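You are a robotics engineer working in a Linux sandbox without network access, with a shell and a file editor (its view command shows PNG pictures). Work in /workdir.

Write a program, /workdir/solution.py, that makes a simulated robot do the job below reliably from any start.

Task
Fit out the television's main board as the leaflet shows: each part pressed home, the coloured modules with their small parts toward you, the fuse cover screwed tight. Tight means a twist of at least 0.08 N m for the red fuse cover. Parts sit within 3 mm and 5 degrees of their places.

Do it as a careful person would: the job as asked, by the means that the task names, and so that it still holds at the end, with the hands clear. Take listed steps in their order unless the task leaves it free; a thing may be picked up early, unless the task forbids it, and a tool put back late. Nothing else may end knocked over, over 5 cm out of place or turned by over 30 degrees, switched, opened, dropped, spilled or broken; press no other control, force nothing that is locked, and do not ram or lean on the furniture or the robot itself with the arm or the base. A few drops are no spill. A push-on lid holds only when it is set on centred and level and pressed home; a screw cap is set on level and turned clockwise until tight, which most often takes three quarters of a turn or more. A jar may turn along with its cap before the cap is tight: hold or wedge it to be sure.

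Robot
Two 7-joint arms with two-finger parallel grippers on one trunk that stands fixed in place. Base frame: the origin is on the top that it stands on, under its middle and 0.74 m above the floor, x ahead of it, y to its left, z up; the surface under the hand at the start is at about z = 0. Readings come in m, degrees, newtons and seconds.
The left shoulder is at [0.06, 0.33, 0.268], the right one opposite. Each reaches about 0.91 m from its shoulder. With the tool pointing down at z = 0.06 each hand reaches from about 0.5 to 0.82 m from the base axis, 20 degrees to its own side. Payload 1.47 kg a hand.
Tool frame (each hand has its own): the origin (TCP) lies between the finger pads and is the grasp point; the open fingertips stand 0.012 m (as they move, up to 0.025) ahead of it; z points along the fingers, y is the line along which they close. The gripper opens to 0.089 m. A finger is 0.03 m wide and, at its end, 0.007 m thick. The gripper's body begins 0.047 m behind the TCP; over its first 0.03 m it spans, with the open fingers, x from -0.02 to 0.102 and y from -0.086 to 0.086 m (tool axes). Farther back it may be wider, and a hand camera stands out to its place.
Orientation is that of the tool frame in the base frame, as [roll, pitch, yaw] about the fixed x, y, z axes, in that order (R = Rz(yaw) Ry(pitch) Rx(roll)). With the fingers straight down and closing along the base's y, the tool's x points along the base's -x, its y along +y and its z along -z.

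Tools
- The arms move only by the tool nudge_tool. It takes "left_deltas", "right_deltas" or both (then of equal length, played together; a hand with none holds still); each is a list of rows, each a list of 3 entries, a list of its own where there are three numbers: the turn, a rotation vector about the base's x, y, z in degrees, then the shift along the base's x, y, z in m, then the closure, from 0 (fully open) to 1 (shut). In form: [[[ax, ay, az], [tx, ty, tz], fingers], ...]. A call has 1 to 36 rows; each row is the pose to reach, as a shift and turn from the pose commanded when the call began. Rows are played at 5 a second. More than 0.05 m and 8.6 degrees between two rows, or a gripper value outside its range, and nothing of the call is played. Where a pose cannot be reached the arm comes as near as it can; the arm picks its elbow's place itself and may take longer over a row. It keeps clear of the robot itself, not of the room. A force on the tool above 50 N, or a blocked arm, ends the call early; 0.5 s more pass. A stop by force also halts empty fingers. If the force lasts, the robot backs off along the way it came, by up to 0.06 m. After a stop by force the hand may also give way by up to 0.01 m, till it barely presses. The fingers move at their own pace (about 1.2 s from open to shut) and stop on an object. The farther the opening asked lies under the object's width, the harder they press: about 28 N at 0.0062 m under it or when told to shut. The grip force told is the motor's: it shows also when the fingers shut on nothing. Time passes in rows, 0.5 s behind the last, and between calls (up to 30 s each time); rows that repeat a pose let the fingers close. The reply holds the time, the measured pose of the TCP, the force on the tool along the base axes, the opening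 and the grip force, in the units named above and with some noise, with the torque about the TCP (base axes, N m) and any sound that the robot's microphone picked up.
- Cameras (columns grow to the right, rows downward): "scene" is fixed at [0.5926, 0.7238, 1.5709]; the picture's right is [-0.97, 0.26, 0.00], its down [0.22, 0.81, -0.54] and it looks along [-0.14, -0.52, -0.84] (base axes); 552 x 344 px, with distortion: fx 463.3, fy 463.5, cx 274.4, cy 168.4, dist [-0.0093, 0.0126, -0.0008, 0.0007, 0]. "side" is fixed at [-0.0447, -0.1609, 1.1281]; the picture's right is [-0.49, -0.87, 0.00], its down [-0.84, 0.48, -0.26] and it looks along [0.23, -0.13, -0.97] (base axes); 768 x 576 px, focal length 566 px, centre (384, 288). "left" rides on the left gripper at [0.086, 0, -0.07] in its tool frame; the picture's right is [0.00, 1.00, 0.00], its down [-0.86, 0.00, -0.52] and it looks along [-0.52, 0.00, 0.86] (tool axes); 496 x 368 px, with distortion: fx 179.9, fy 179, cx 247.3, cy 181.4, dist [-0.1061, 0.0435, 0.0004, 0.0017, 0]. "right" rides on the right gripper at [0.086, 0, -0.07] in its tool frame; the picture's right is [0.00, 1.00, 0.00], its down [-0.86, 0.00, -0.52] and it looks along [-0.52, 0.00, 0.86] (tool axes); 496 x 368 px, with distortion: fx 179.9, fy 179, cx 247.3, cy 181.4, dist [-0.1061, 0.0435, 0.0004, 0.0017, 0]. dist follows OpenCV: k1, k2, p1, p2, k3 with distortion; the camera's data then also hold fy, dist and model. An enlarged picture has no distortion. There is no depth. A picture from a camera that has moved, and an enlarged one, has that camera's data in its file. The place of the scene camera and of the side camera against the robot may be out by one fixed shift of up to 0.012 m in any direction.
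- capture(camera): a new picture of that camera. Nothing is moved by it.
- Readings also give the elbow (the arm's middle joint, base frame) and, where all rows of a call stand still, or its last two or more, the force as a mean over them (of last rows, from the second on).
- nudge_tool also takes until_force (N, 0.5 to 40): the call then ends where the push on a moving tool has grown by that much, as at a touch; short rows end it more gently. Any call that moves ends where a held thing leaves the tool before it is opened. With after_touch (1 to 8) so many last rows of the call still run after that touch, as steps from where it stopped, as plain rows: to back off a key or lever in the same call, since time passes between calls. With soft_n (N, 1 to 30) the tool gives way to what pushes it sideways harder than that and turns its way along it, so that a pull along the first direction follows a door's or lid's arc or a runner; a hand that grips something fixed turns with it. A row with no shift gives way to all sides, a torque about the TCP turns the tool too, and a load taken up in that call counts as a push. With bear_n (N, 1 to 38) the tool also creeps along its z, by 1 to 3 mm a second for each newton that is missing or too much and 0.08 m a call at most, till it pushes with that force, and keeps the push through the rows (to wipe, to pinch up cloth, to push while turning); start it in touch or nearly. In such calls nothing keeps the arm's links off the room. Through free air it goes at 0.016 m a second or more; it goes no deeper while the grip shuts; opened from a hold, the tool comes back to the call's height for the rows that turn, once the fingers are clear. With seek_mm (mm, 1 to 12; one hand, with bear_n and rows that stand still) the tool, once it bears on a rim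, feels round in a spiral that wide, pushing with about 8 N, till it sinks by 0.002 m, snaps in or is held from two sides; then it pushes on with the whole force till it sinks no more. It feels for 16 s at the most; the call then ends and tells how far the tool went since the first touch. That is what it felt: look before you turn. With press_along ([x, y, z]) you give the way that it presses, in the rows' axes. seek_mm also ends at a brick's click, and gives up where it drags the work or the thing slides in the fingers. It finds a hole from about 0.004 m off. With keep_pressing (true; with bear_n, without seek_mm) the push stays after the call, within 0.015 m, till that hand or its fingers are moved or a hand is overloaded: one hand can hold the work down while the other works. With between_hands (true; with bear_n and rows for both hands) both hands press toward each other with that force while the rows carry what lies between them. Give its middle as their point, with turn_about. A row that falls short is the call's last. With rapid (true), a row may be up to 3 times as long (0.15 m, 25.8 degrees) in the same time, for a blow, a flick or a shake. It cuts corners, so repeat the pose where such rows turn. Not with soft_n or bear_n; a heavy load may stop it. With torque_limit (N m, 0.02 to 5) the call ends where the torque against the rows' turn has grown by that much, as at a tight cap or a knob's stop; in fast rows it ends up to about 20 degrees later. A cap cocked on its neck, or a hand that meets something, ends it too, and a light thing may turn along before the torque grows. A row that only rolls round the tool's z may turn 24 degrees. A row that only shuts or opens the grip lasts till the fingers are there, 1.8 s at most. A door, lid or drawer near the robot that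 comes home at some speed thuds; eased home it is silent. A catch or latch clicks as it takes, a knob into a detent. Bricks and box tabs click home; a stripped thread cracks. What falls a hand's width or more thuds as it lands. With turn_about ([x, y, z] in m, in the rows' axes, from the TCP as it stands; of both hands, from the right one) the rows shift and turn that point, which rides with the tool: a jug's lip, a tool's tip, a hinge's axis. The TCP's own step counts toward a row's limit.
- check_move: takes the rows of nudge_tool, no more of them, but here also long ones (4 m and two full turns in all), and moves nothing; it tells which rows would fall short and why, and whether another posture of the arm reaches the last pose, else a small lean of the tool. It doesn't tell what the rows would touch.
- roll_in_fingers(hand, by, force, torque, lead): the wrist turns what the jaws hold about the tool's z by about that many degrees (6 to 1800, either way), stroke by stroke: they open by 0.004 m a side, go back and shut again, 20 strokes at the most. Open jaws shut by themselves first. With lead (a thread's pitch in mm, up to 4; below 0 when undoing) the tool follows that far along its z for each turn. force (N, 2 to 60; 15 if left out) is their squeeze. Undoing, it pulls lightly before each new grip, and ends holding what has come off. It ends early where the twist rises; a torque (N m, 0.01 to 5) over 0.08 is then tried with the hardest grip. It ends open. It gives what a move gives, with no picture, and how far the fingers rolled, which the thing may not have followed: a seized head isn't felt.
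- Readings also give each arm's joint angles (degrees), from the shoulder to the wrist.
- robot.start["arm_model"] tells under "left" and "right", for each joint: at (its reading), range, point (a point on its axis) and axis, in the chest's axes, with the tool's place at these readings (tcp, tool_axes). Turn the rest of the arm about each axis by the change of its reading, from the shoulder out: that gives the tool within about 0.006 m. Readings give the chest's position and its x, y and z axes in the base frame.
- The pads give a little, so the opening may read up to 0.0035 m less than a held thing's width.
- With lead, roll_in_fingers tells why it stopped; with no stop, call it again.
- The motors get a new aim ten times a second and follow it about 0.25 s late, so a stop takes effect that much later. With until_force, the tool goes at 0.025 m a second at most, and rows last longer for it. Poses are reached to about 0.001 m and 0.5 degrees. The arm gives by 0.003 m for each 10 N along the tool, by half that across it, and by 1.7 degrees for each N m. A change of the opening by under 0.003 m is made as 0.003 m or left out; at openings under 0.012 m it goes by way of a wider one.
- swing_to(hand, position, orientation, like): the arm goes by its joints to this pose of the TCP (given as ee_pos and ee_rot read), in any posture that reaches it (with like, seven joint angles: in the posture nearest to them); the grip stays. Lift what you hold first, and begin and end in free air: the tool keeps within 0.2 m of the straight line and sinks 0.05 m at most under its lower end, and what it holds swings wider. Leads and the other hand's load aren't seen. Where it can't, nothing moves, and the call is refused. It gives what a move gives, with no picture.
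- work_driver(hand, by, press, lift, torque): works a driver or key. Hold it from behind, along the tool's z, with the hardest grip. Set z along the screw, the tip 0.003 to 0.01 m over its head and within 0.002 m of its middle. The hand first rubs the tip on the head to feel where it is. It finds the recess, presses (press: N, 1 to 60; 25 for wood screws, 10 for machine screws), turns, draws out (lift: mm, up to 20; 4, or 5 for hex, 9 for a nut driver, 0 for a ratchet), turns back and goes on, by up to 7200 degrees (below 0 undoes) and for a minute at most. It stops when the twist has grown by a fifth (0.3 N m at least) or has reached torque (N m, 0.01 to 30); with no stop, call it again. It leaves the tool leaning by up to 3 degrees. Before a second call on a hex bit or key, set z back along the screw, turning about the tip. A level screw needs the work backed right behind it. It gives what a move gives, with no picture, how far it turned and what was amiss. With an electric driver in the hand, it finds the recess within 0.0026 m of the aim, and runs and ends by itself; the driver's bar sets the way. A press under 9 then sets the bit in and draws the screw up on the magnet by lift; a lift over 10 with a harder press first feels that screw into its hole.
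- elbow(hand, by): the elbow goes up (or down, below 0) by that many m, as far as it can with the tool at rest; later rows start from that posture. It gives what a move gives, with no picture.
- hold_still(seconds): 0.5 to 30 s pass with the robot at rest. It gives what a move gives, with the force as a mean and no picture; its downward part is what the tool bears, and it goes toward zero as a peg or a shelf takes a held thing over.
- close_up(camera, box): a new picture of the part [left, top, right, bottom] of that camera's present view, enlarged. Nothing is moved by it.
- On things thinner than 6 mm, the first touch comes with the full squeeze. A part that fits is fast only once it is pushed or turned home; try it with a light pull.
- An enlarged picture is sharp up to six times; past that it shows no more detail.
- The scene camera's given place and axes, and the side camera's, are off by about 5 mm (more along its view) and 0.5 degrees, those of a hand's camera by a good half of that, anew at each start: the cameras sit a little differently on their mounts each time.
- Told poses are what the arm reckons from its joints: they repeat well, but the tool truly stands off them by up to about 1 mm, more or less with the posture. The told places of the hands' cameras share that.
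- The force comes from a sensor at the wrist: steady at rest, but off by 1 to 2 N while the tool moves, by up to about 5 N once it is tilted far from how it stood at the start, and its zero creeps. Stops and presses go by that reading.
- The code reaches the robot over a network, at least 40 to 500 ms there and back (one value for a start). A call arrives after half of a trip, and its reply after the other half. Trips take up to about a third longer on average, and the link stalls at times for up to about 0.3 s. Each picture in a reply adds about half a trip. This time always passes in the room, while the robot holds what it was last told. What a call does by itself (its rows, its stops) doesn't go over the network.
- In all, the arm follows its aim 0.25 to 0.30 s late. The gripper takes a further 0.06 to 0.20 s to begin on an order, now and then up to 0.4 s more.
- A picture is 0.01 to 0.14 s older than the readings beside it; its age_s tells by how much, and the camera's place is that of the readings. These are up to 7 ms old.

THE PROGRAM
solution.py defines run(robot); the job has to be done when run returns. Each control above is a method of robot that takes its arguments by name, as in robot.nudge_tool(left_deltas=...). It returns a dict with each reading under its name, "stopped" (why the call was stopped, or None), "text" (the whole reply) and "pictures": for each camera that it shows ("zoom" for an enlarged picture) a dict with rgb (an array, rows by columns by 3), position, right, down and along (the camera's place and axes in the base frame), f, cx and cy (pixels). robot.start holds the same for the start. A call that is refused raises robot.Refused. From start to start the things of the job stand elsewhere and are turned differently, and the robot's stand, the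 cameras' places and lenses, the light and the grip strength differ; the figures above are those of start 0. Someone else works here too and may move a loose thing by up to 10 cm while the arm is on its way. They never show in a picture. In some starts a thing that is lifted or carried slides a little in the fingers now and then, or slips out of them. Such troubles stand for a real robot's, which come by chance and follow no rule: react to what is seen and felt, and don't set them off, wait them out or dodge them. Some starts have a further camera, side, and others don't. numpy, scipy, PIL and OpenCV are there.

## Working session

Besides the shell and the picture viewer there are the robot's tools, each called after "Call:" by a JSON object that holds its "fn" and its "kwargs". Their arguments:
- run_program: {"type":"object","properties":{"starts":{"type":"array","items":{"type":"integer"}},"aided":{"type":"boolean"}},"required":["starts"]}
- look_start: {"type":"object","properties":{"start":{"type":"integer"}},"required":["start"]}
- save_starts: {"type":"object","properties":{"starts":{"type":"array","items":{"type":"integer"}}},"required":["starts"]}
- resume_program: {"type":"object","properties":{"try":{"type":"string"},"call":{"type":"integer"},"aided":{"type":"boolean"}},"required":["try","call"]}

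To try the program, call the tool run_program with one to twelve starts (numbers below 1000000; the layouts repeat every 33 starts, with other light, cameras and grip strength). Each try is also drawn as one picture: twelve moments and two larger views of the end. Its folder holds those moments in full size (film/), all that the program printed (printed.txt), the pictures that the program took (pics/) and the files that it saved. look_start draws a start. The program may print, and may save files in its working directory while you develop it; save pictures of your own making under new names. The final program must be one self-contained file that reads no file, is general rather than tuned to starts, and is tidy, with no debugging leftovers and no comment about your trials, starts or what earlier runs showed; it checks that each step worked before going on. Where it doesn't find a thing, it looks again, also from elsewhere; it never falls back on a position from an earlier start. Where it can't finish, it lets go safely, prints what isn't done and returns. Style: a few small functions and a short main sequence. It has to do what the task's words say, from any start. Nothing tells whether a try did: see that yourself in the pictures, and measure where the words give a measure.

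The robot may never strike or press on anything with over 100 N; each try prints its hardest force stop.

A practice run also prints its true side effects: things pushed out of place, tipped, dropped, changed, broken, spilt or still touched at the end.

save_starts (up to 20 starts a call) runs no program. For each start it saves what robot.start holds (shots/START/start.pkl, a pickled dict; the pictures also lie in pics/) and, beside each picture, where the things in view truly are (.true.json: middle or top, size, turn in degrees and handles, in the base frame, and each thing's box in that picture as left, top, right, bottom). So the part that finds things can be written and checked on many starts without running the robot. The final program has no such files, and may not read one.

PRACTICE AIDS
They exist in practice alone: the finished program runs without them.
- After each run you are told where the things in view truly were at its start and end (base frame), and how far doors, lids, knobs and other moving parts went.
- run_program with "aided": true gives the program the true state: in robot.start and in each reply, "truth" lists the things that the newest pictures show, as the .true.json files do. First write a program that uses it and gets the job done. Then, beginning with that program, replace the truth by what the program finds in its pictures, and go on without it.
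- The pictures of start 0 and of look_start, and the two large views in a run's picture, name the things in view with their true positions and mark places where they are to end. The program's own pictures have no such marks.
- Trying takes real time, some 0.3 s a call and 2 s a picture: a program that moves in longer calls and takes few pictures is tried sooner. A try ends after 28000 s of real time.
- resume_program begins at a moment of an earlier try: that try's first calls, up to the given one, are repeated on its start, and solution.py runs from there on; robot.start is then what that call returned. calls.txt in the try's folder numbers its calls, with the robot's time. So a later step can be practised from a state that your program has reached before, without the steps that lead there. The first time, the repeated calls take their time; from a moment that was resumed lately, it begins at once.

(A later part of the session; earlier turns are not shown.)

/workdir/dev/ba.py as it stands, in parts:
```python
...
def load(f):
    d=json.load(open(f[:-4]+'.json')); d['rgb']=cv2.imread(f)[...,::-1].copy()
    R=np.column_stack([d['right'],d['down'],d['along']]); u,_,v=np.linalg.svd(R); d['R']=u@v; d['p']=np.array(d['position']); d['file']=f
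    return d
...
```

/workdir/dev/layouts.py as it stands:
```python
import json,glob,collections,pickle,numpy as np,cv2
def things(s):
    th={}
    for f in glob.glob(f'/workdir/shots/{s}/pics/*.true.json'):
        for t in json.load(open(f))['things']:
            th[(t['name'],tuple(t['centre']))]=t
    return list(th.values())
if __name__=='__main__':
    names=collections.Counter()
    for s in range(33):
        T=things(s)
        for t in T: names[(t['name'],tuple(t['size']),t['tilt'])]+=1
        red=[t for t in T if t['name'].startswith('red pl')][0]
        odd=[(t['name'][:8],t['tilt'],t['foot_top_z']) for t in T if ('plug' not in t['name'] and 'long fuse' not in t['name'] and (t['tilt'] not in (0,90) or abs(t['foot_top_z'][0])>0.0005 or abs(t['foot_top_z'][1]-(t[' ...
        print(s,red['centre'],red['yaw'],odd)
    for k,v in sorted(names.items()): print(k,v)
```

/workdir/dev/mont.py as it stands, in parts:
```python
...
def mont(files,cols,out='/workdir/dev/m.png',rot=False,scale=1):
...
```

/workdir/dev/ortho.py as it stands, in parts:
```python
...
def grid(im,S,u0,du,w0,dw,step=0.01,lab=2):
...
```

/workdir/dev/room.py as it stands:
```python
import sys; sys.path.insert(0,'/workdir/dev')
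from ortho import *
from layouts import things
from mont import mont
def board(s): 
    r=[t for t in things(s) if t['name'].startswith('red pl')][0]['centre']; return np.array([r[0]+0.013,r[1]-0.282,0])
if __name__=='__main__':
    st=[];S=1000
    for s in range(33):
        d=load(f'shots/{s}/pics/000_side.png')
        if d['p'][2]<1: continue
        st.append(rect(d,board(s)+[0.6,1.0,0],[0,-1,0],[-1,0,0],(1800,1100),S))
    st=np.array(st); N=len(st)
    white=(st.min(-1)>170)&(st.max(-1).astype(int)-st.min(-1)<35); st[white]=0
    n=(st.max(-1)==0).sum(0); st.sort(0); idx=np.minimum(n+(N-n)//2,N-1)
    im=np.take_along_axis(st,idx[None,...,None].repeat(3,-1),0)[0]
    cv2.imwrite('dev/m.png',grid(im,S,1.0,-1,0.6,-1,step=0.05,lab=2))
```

View /workdir/start0/pics/000_side.png

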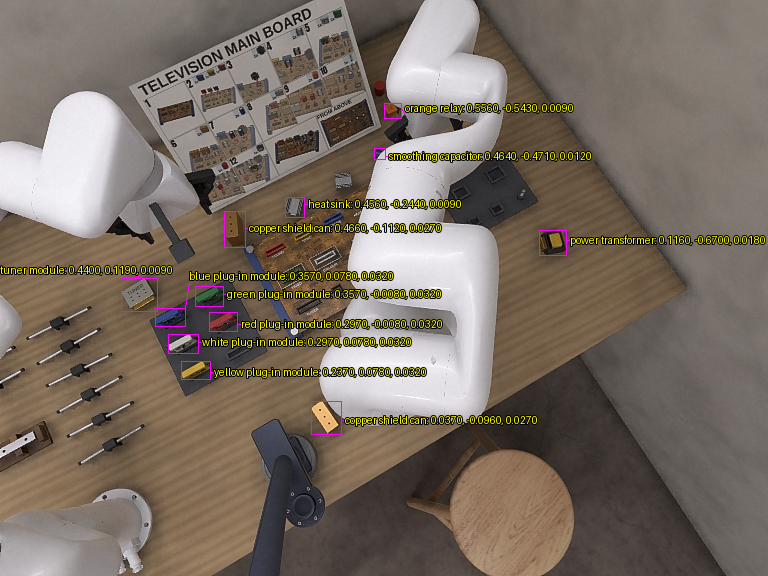

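```bash
cd /workdir && python3 dev/mont.py 006 6 20-49 s0.65 && ls runs/006_start0 runs/006_start0/pics | head -30; cat dev/s2.py; cat start0/pics/000_side.true.json | head -50
```

```text
runs/006_start0:
calls.txt
film
film.png
pics
printed.txt
solution.py

runs/006_start0/pics:
000_left.json
000_left.png
000_right.json
000_right.png
000_scene.json
000_scene.png
000_side.json
000_side.png
004_right.json
004_right.png
005_zoom.json
005_zoom.png
006_zoom.json
006_zoom.png
007_zoom.json
007_zoom.png
008_zoom.json
008_zoom.png
009_zoom.json
009_zoom.png
010_zoom.json
def run(robot):
    R=Hand(robot,'right'); L=Hand(robot,'left')
    L.move([0.3,0.3,0.3])
    p,Q=R.campose([0.62,-0.30,0.12],0.30,0,-20,aim=(0,-0.35)); R.move(p,Q); print(R.q,p)
    robot.capture(camera='right')
    for j in range(3):
        for i in range(4):
            robot.close_up(camera='right',box=[115+66*i,20+j*55,115+66*i+83,20+j*55+62])
    for name,t in (('fly',[0.528,-0.655,0.016]),('cap',[0.464,-0.471,0.012]),('hs',[0.456,-0.244,0.009]),('hs2',[0.45,-0.355,0.009]),('relay',[0.556,-0.543,0.009]),('pow',[0.116,-0.67,0.018]),('cover',[0.62,-0.54,0.01]),('fuse',[0.237,-0.675,0.02])):
        views=[(0,31),(0,-15),(70,0),(-70,0)] if name not in('pow','fuse') else [(-90,31),(-90,-15),(-20,-10),(-160,-10)]
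        for yaw,tilt in views:
            p,Q=R.campose(t,0.27,yaw,tilt,aim=(0,-0.25))
            rows=R.rows(p,Q,0,step=1,astep=500)
            c=robot.check_move(right_deltas=rows)['text']
            if 'every' not in c or p[0]>0.5 and p[1]>-0.52: print(name,yaw,tilt,p,c); continue
            R.move(p,Q); R.zoom(t,0.036)cat: start0/pics/000_side.true.json: No such file or directory
```

View /workdir/dev/m.png

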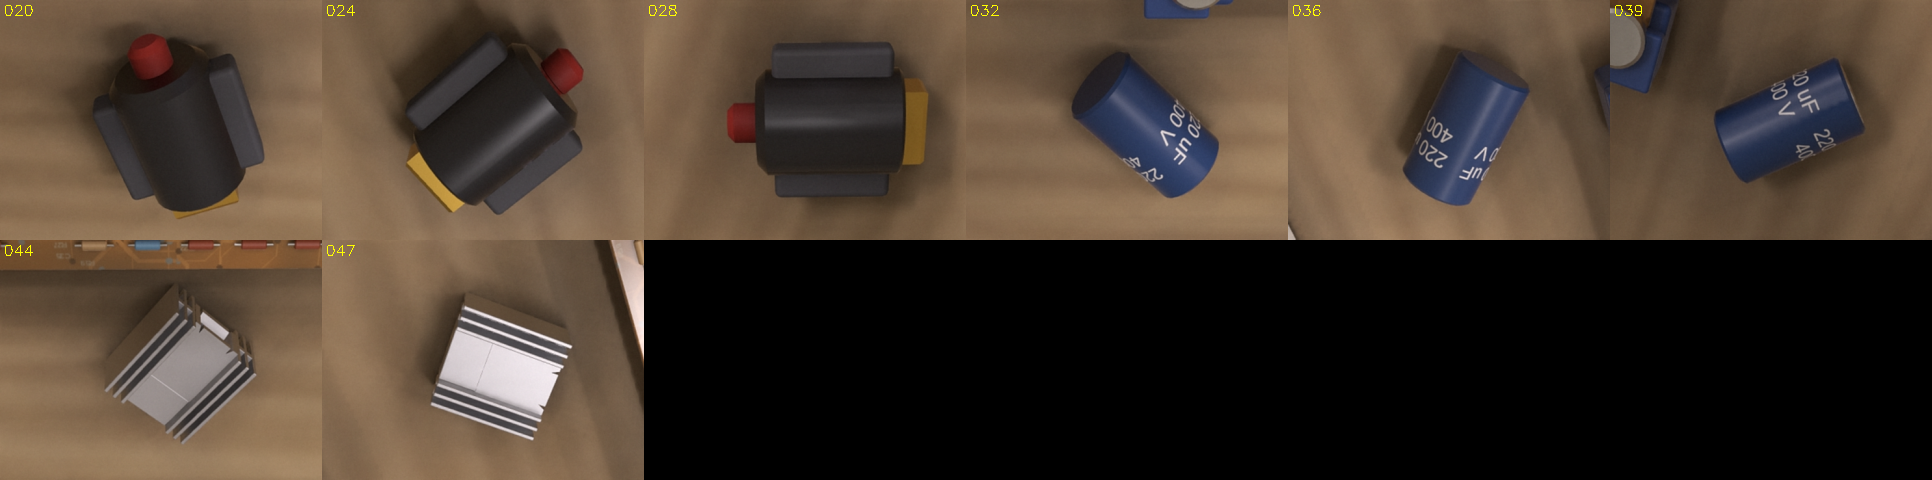

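```bash
cd /workdir && python3 dev/mont.py 006 5 50-100 s0.8 && cp dev/m.png dev/m2.png && python3 dev/mont.py 007 5 75-115 s0.8; cat dev/s3.py; cat shots/0/pics/000_side.true.json | python3 -c "
import json,sys
d=json.load(sys.stdin)
print(d.keys())
for t in d['things'][:16]: print(t)"
```

```text
def run(robot):
    R=Hand(robot,'right'); L=Hand(robot,'left')
    L.move([0.3,0.3,0.3])
    B=np.array([0.30,-0.30,0.03])
    for yaw,tilt,off in ((0,31,0),(0,0,0),(45,10,0),(90,10,0),(135,10,0),(180,25,0),(90,45,0)):
        p,Q=R.campose(B,0.27,yaw,tilt,aim=(0,-0.3))
        try: R.move(R.p*[1,1,0]+[0,0,0.27]); R.swing(p,Q)
        except robot.Refused as e: print(yaw,tilt,e); continue
        R.move(hold=1); print(yaw,tilt,R.q,R.mp); robot.capture(camera='right')
        for y in (-0.125,0,0.125):
            for x in (-0.045,0.045):
                try: R.zoom(B+[x,y,0],0.06)
                except robot.Refused as e: print(e)
    R.move([0.3,-0.45,0.3]); 
    B=np.array([0.297,0.035,0.03])
    for yaw,tilt in ((0,31),(0,-20),(-60,-10),(-120,-10),(-180,-5)):
        p,Q=L.campose(B,0.26,yaw,tilt,aim=(0,-0.3))
        try: L.move(L.p*[1,1,0]+[0,0,0.27]); L.swing(p,Q)
        except robot.Refused as e: print(yaw,tilt,e); continue
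        L.move(hold=1); print(yaw,tilt,L.q,L.mp); robot.capture(camera='left')
        for t in ([0.297,-0.008,0.032],[0.237,0.078,0.032],[0.44,0.119,0.009],[0.466,-0.112,0.027]):
            try: L.zoom(t,0.04)
            except robot.Refused as e: print(e)
dict_keys(['time_s', 'things'])
{'name': 'long fuse', 'centre': [0.237, -0.675, 0.022], 'size': [0.006, 0.006, 0.032], 'yaw': -90.0, 'tilt': 0, 'foot_top_z': [0.006, 0.038]}
{'name': 'copper shield can', 'centre': [0.037, -0.096, 0.027], 'size': [0.055, 0.025, 0.055], 'yaw': 6.0, 'tilt': 0, 'foot_top_z': [0.0, 0.055], 'box': [311, 401, 341, 434]}
{'name': 'copper shield can', 'centre': [0.466, -0.112, 0.027], 'size': [0.055, 0.025, 0.055], 'yaw': -21.0, 'tilt': 0, 'foot_top_z': [0.0, 0.055], 'box': [224, 211, 245, 247]}
{'name': 'red plug-in module', 'centre': [0.297, -0.008, 0.032], 'size': [0.046, 0.012, 0.049], 'yaw': -90.0, 'tilt': 0, 'foot_top_z': [0.007, 0.056], 'box': [209, 312, 237, 331]}
{'name': 'yellow plug-in module', 'centre': [0.237, 0.078, 0.032], 'size': [0.046, 0.012, 0.049], 'yaw': -90.0, 'tilt': 0, 'foot_top_z': [0.007, 0.056], 'box': [181, 361, 210, 379]}
{'name': 'blue plug-in module', 'centre': [0.357, 0.078, 0.032], 'size': [0.046, 0.012, 0.049], 'yaw': -90.0, 'tilt': 0, 'foot_top_z': [0.007, 0.056], 'box': [155, 308, 185, 326]}
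{'name': 'green plug-in module', 'centre': [0.357, -0.008, 0.032], 'size': [0.046, 0.012, 0.049], 'yaw': -90.0, 'tilt': 0, 'foot_top_z': [0.007, 0.056], 'box': [195, 286, 223, 306]}
{'name': 'white plug-in module', 'centre': [0.297, 0.078, 0.032], 'size': [0.046, 0.012, 0.049], 'yaw': -90.0, 'tilt': 0, 'foot_top_z': [0.007, 0.056], 'box': [168, 334, 198, 353]}
{'name': 'tuner module', 'centre': [0.44, 0.119, 0.009], 'size': [0.054, 0.018, 0.047], 'yaw': 94.0, 'tilt': 90, 'foot_top_z': [0.0, 0.018], 'box': [121, 278, 157, 311]}
{'name': 'orange relay', 'centre': [0.094, -0.433, 0.009], 'size': [0.022, 0.018, 0.035], 'yaw': 73.0, 'tilt': 90, 'foot_top_z': [0.0, 0.018]}
{'name': 'orange relay', 'centre': [0.556, -0.543, 0.009], 'size': [0.022, 0.018, 0.035], 'yaw': 178.0, 'tilt': 90, 'foot_top_z': [0.0, 0.018], 'box': [384, 103, 401, 118]}
{'name': 'flyback transformer', 'centre': [0.528, -0.655, 0.016], 'size': [0.046, 0.031, 0.06], 'yaw': -70.0, 'tilt': 90, 'foot_top_z': [0.0, 0.031]}
{'name': 'power transformer', 'centre': [0.116, -0.67, 0.018], 'size': [0.044, 0.036, 0.045], 'yaw': -19.0, 'tilt': 90, 'foot_top_z': [0.0, 0.036], 'box': [539, 230, 566, 255]}
{'name': 'smoothing capacitor', 'centre': [0.325, -0.511, 0.012], 'size': [0.025, 0.024, 0.042], 'yaw': -81.0, 'tilt': 90, 'foot_top_z': [0.0, 0.024]}
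{'name': 'smoothing capacitor', 'centre': [0.464, -0.471, 0.012], 'size': [0.025, 0.024, 0.042], 'yaw': 134.0, 'tilt': 90, 'foot_top_z': [0.0, 0.024], 'box': [374, 148, 385, 159]}
{'name': 'heat sink', 'centre': [0.456, -0.244, 0.009], 'size': [0.032, 0.018, 0.034], 'yaw': 50.0, 'tilt': 90, 'foot_top_z': [0.0, 0.018], 'box': [285, 197, 304, 217]}
```

View /workdir/dev/m2.png

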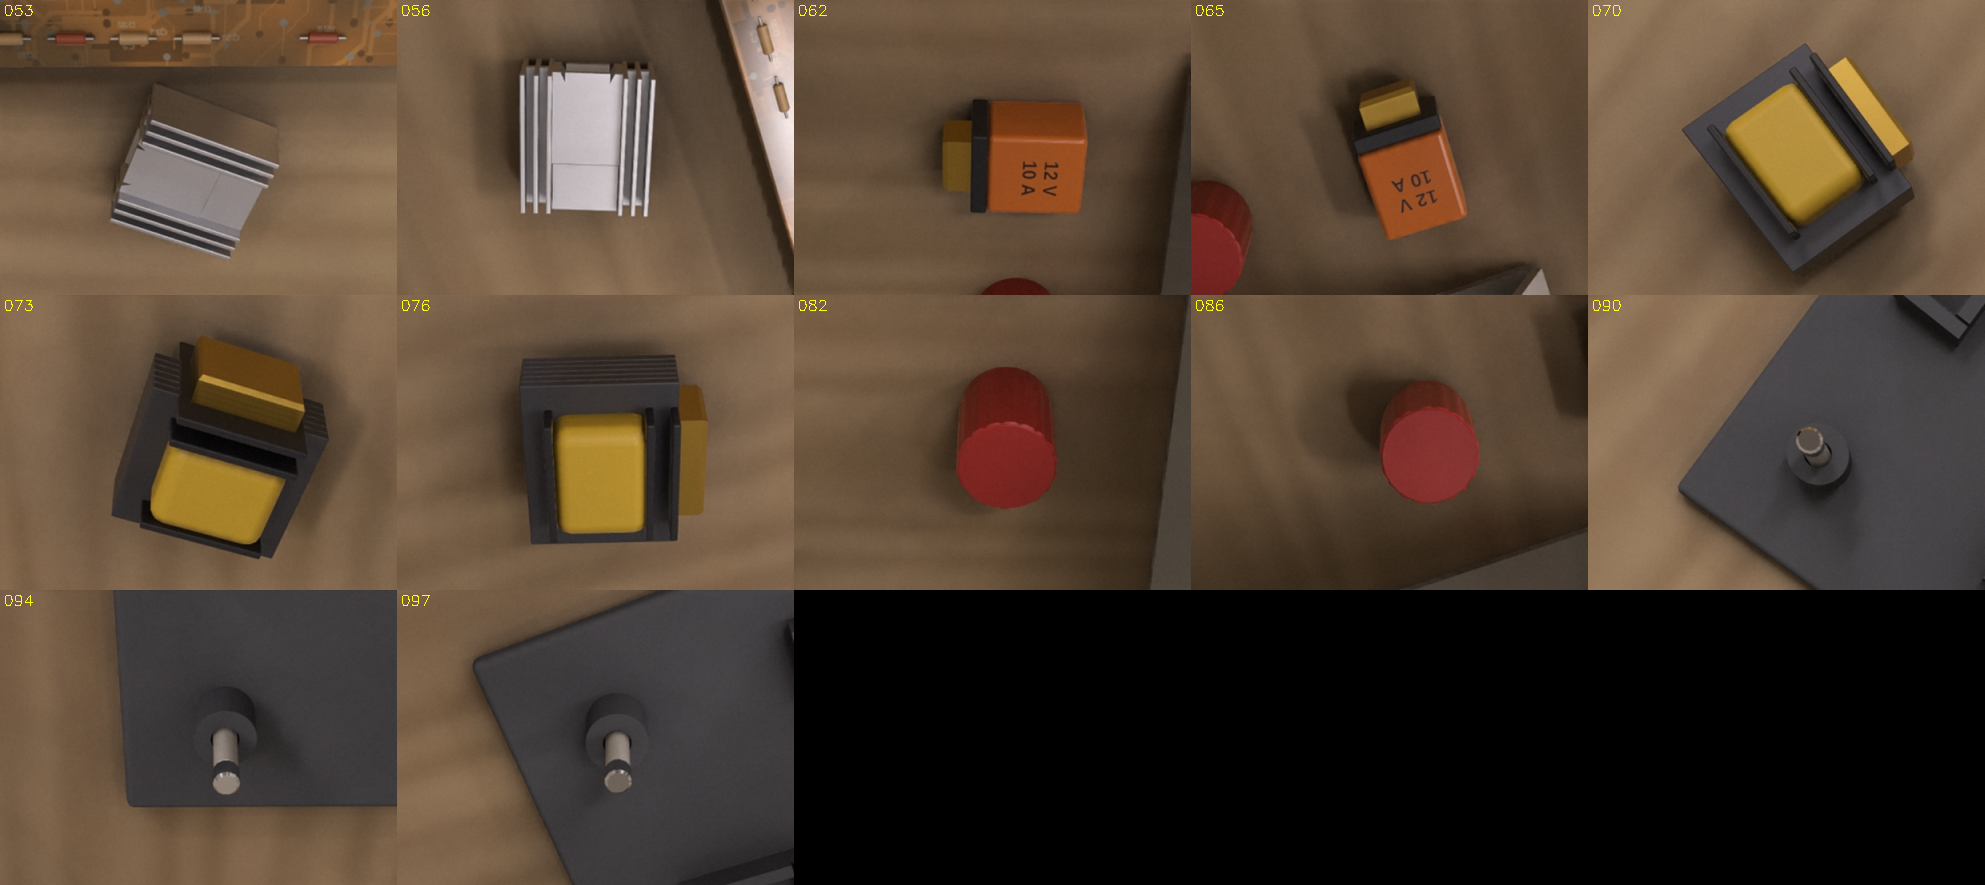

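View /workdir/dev/m.png

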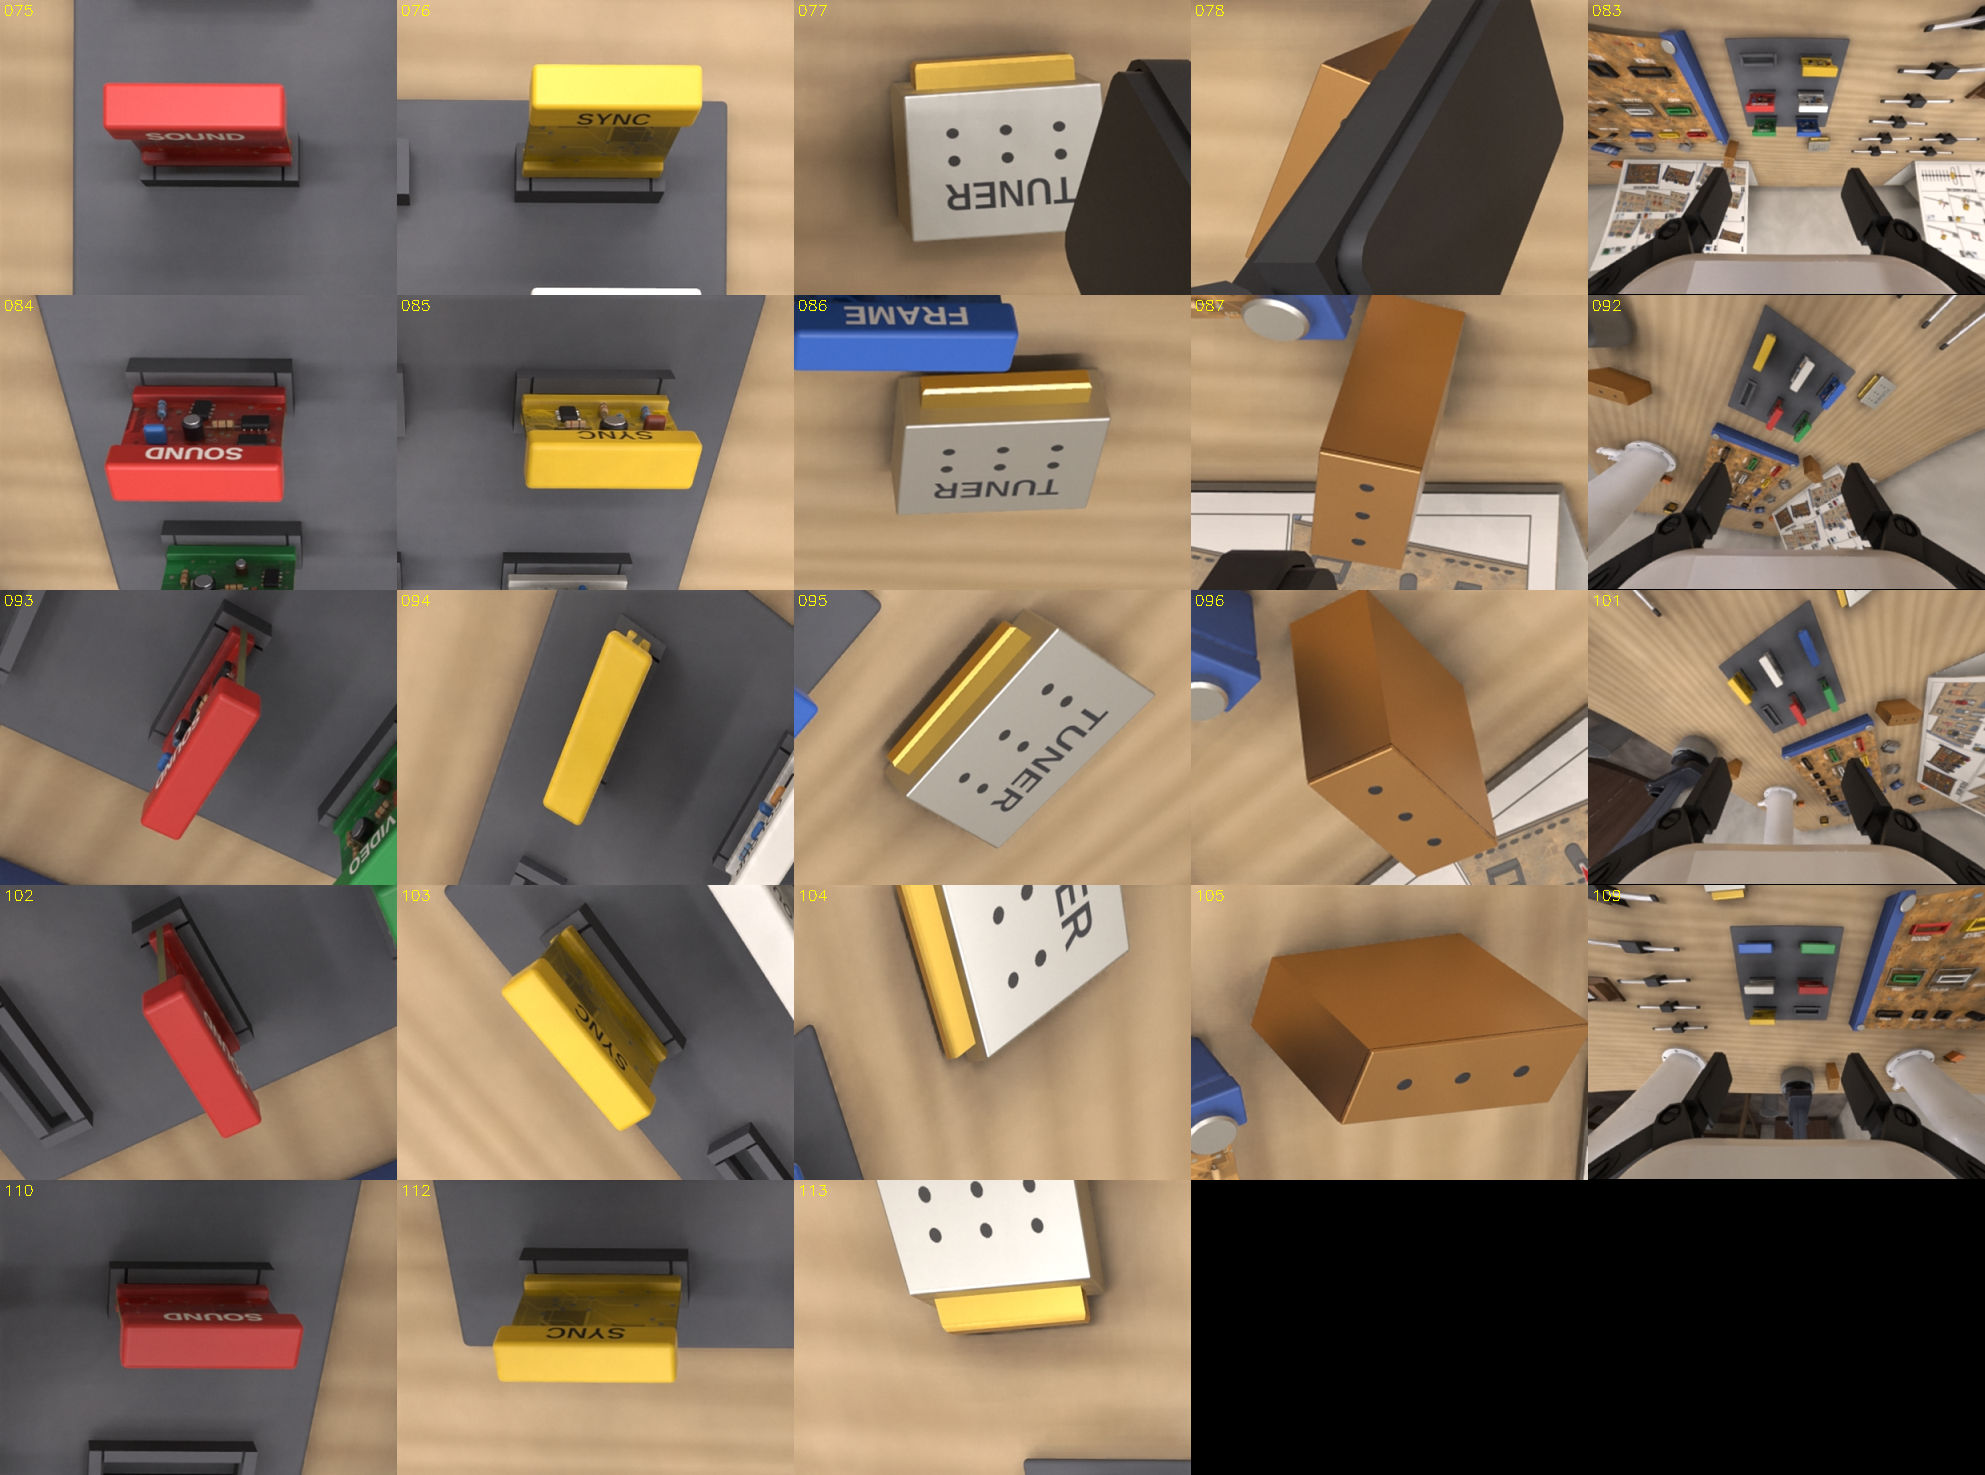

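```bash
cd /workdir && cat > dev/t1.py <<'E'
from core import *
from room import board
from layouts import things
for s in range(33):
    d=pickle.load(open(f'shots/{s}/start.pkl','rb'))
    print(s,board(s)[:2],np.round(d['left_ee_pos'],2),np.round(d['left_joint angles']).astype(int),np.round(d['right_ee_pos'],2),np.round(d['right_joint angles']).astype(int))
im=np.full((900,1300,3),255,np.uint8)
def P(u,v): return int(650-v*1000),int(450-u*1000)
col={'copper':(0,100,200),'tuner':(100,100,100),'orange':(0,160,255),'flyback':(0,0,0),'power':(0,200,200),'smoothing':(255,0,0),'heat':(200,0,200)}
for s in range(33):
    b=board(s)
    for t in things(s):
        k=t['name'].split()[0]
        if k in col: cv2.circle(im,P(*(np.array(t['centre'])-b)[:2]),5,col[k],-1)
    for y in (-.33,0,.33): cv2.drawMarker(im,P((0.06 if y else 0)-b[0],y-b[1]),(0,180,0) if y else (0,0,255),cv2.MARKER_CROSS,10)
for a in ((.107,.179,-.107,-.179),(.075,.417,-.1,.235),(.037,-.235,-.1,-.415),(.222,.212,.4,-.212),(.435,.65,-.415,-.575)): cv2.rectangle(im,P(*a[:2]),P(*a[2:]),(0,0,0))
cv2.imwrite('dev/m.png',im)
E
python3 dev/t1.py; grep -n swing runs/007_start0/calls.txt | head -5; head -20 runs/007_start0/calls.txt | cut -c1-150
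```

```text
0 [ 0.31 -0.29] [ 0.39 -0.06  0.32] [  45    5    5   95    0   80 -130] [ 0.34 -0.48  0.28] [-58 -35  22 137  13  77 138]
1 [ 0.36 -0.14] [0.53 0.09 0.36] [   8   12   24   81   -5   88 -149] [ 0.37 -0.28  0.32] [  71  -48  -40  129  -29   91 -139]
2 [0.36 0.06] [0.37 0.13 0.31] [  54  -22  -17  124   -6   77 -140] [ 0.43 -0.32  0.28] [-89 -65  57 124  50 100 136]
3 [ 0.36 -0.34] [ 0.46 -0.05  0.26] [  39   15    5   94   -1   72 -136] [ 0.07 -0.73  0.35] [-85 -15  -3 112  -1  83  92]
4 [0.31 0.06] [0.44 0.15 0.26] [  64  -14  -35  122   -8   69 -148] [ 0.45 -0.19  0.26] [  71  -17  -46  123  -13   69 -150]
5 [ 0.36 -0.09] [ 0.46 -0.01  0.34] [  30   10   12   86   -2   84 -138] [ 0.37 -0.39  0.34] [-48 -36  26 127  15  86 152]
6 [0.36 0.06] [0.42 0.2  0.29] [  84  -34  -50  125  -26   80 -136] [ 0.38 -0.11  0.31] [  47  -18  -10  121   -3   77 -142]
7 [ 0.36 -0.14] [ 0.39 -0.06  0.29] [  44    5    6  101    0   74 -130] [ 0.37 -0.52  0.32] [-58 -24  22 124   9  79 140]
8 [ 0.36 -0.14] [ 0.46 -0.03  0.33] [  32   12   12   85   -3   82 -136] [ 0.36 -0.42  0.34] [-53 -38  25 129  15  86 147]
9 [0.26 0.06] [0.4  0.23 0.28] [  76  -38  -46  130  -27   80 -139] [ 0.45 -0.12  0.25] [  33   -6   -4  119    0   67 -151]
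10 [ 0.36 -0.14] [ 0.46 -0.03  0.35] [  33   13   11   81   -2   86 -136] [ 0.41 -0.51  0.32] [-67 -21  33 118  11  80 142]
11 [0.36 0.06] [0.37 0.12 0.34] [  61  -22  -22  120   -8   82 -138] [ 0.41 -0.22  0.33] [  34  -23  -14  122   -6   81 -157]
12 [ 0.31 -0.19] [ 0.39 -0.03  0.3 ] [  43    2    5  103    0   75 -132] [ 0.07 -0.62  0.3 ] [-88 -37  -1 138   0  79  92]
13 [0.36 0.01] [0.36 0.14 0.34] [  61  -26  -23  122  -10   82 -138] [ 0.41 -0.22  0.26] [  52  -26  -30  133  -13   70 -151]
14 [ 0.36 -0.04] [0.32 0.03 0.36] [  44  -15    4  110    1   85 -132] [ 0.38 -0.27  0.32] [  63  -41  -36  128  -23   86 -145]
15 [0.36 0.06] [0.39 0.39 0.34] [-41 -31  22 124  11  85 157] [0.46 0.02 0.35] [  31   11   11   84   -2   85 -138]
16 [0.36 0.06] [0.37 0.14 0.32] [  61  -26  -24  124  -10   80 -138] [ 0.41 -0.22  0.3 ] [  34  -24  -14  127   -6   76 -157]
17 [0.36 0.06] [0.36 0.15 0.35] [  60  -27  -22  120  -10   85 -139] [ 0.42 -0.19  0.32] [  50  -20  -25  121   -9   78 -151]
18 [0.36 0.06] [0.43 0.16 0.29] [  40  -14  -14  121   -4   72 -153] [ 0.36 -0.15  0.33] [  44  -26  -11  125   -5   81 -145]
19 [0.36 0.06] [0.35 0.17 0.33] [  62  -32  -25  127  -13   83 -138] [ 0.34 -0.2   0.35] [  29  -34   -3  128   -2   86 -153]
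20 [0.36 0.06] [0.39 0.03 0.32] [  32   -7   10  110    1   77 -139] [ 0.38 -0.26  0.31] [  20  -30   -7  131   -3   79 -165]
21 [ 0.36 -0.24] [ 0.46 -0.04  0.23] [  36   15    8   97   -2   68 -136] [ 0.07 -0.73  0.34] [-80 -15  -8 114  -2  81  93]
22 [ 0.31 -0.09] [ 0.46 -0.04  0.23] [  30   15   14   98   -4   68 -134] [ 0.44 -0.38  0.29] [-66 -30  47 124  22  78 152]
23 [ 0.36 -0.04] [0.39 0.06 0.32] [  40  -11   -1  115    0   77 -141] [ 0.38 -0.27  0.3 ] [  60  -40  -36  132  -22   83 -146]
24 [0.36 0.06] [0.38 0.1  0.32] [  49  -17  -11  119   -3   78 -141] [ 0.44 -0.35  0.33] [-59 -30  43 119  20  84 158]
25 [0.36 0.06] [0.37 0.14 0.36] [  61  -24  -22  118   -9   85 -139] [ 0.4  -0.24  0.31] [  33  -26  -15  128   -7   77 -158]
26 [ 0.36 -0.04] [0.38 0.08 0.3 ] [  37  -14    1  119    0   75 -142] [ 0.32 -0.22  0.36] [  62  -42  -24  126  -16   93 -138]
27 [0.36 0.06] [0.37 0.14 0.34] [  61  -25  -23  120  -10   83 -138] [ 0.33 -0.21  0.36] [  29  -34   -3  127   -2   88 -154]
28 [ 0.36 -0.04] [0.46 0.02 0.3 ] [  28    5   10   98   -1   76 -142] [ 0.38 -0.26  0.33] [  73  -43  -41  125  -27   90 -139]
29 [0.36 0.06] [0.39 0.05 0.29] [  32  -10    7  117    1   72 -141] [ 0.34 -0.2   0.35] [  30  -33   -3  127   -2   86 -153]
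30 [0.36 0.06] [0.36 0.14 0.31] [  60  -26  -23  126  -10   78 -139] [ 0.42 -0.2   0.27] [  47  -20  -24  128   -8   71 -152]
31 [ 0.36 -0.14] [ 0.46 -0.01  0.31] [  31   10   11   91   -2   79 -138] [ 0.37 -0.52  0.31] [-59 -24  22 126   9  77 139]
32 [ 0.36 -0.09] [ 0.46 -0.02  0.31] [  31   11   12   90   -2   79 -137] [ 0.33 -0.49  0.36] [-52 -33  14 123   8  89 140]
3:3 5.4 s swing_to
13:13 9.9 s swing_to
23:23 13.9 s swing_to
33:33 17.9 s swing_to
43:43 22.1 s swing_to
1 2.8 s nudge_tool
2 3.6 s nudge_tool
3 5.4 s swing_to
4 6.4 s nudge_tool
5 6.4 s capture
6 6.5 s close_up
7 6.6 s close_up
8 6.7 s close_up
9 6.8 s close_up
10 6.9 s close_up
11 7.0 s close_up
12 8.2 s nudge_tool
13 9.9 s swing_to
14 10.9 s nudge_tool
15 10.9 s capture
16 11.0 s close_up
17 11.1 s close_up
18 11.2 s close_up
19 11.3 s close_up
20 11.4 s close_up
```

View /workdir/dev/m.png

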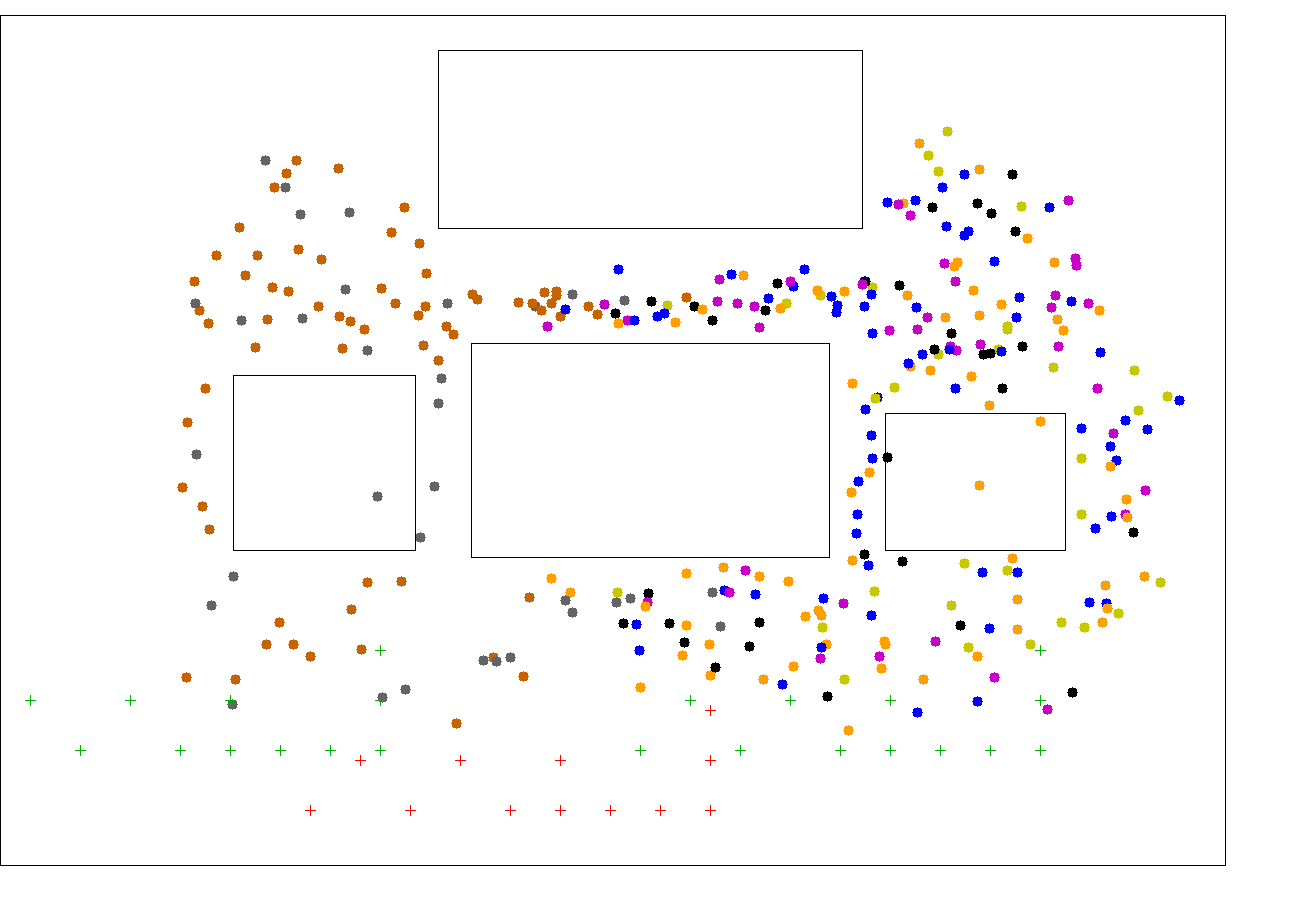

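```bash
cd /workdir && cat > dev/t2.py <<'E'
from core import *
from room import board
from ortho import grid
D=[pickle.load(open(f'shots/{s}/start.pkl','rb')) for s in range(33)]
def carve(rng,st,maskf,off):
    g=np.stack(np.meshgrid(*[np.arange(a,b,st) for a,b in rng],indexing='ij'),-1); P=g.reshape(-1,3).astype(np.float32); bad=np.zeros(len(P)); n=np.zeros(len(P))
    for s,d in enumerate(D):
        W=P+off(s)
        for c in ('side','scene'):
            v=d['pictures'][c]; im=v['rgb'].astype(float)+1; wh=np.median(im[im.sum(2)>np.percentile(im.sum(2),96)],0); im/=wh
            m=maskf(im)
            Xc=(W-v['position'])@np.array([v['right'],v['down'],v['along']]).T
            u=np.round(Xc[:,0]/Xc[:,2]*v['f']+v['cx']).astype(int); w=np.round(Xc[:,1]/Xc[:,2]*v['f']+v['cy']).astype(int)
            h_,w_=m.shape; ok=(u>=0)&(u<w_)&(w>=0)&(w<h_)&(Xc[:,2]>0.1)
            bad[ok]+=m[w[ok],u[ok]]; n+=ok
    return g,(bad/np.maximum(n,1)).reshape(g.shape[:3])+(n<8).reshape(g.shape[:3])
g,fr=carve(((-.4,.16),(-.12,.12),(0,.9)),0.006,lambda im:(im[...,0]>im[...,2]*1.08)&(im.max(2)<0.7)|(im[...,0]>im[...,2]*1.3),lambda s:0)
T=[]
for ax,r in ((1,(-.4,.16)),(0,(-.12,.12))):
    im=(255*np.clip(1-fr.min(ax)/0.3,0,1)).astype(np.uint8); im=cv2.cvtColor(cv2.resize(im,None,fx=6,fy=6,interpolation=cv2.INTER_NEAREST),cv2.COLOR_GRAY2BGR)
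    T.append(cv2.rotate(grid(im,1000,0,1,r[0],1,step=0.05,lab=1),cv2.ROTATE_90_COUNTERCLOCKWISE))
ims=[]
for s in (1,4,7,12,20,25):
    v=D[s]['pictures']['scene']; im=cv2.resize(v['rgb'][...,::-1],None,fx=1,fy=1); ims.append(im)
mont(ims,2,out='dev/m2.png')
mont([T[0],T[1],cv2.imread('dev/m2.png')],3,scale=0.6)
cv2.imwrite('dev/m.png',np.hstack([T[0],T[1],cv2.imread('dev/m2.png')[:T[0].shape[0]]]))
E
python3 dev/t2.py
```

```text
numpy/_core/fromnumeric.py:3860: RuntimeWarning: Mean of empty slice.
  return _methods._mean(a, axis=axis, dtype=dtype,
numpy/_core/_methods.py:136: RuntimeWarning: invalid value encountered in divide
  ret = um.true_divide(
```

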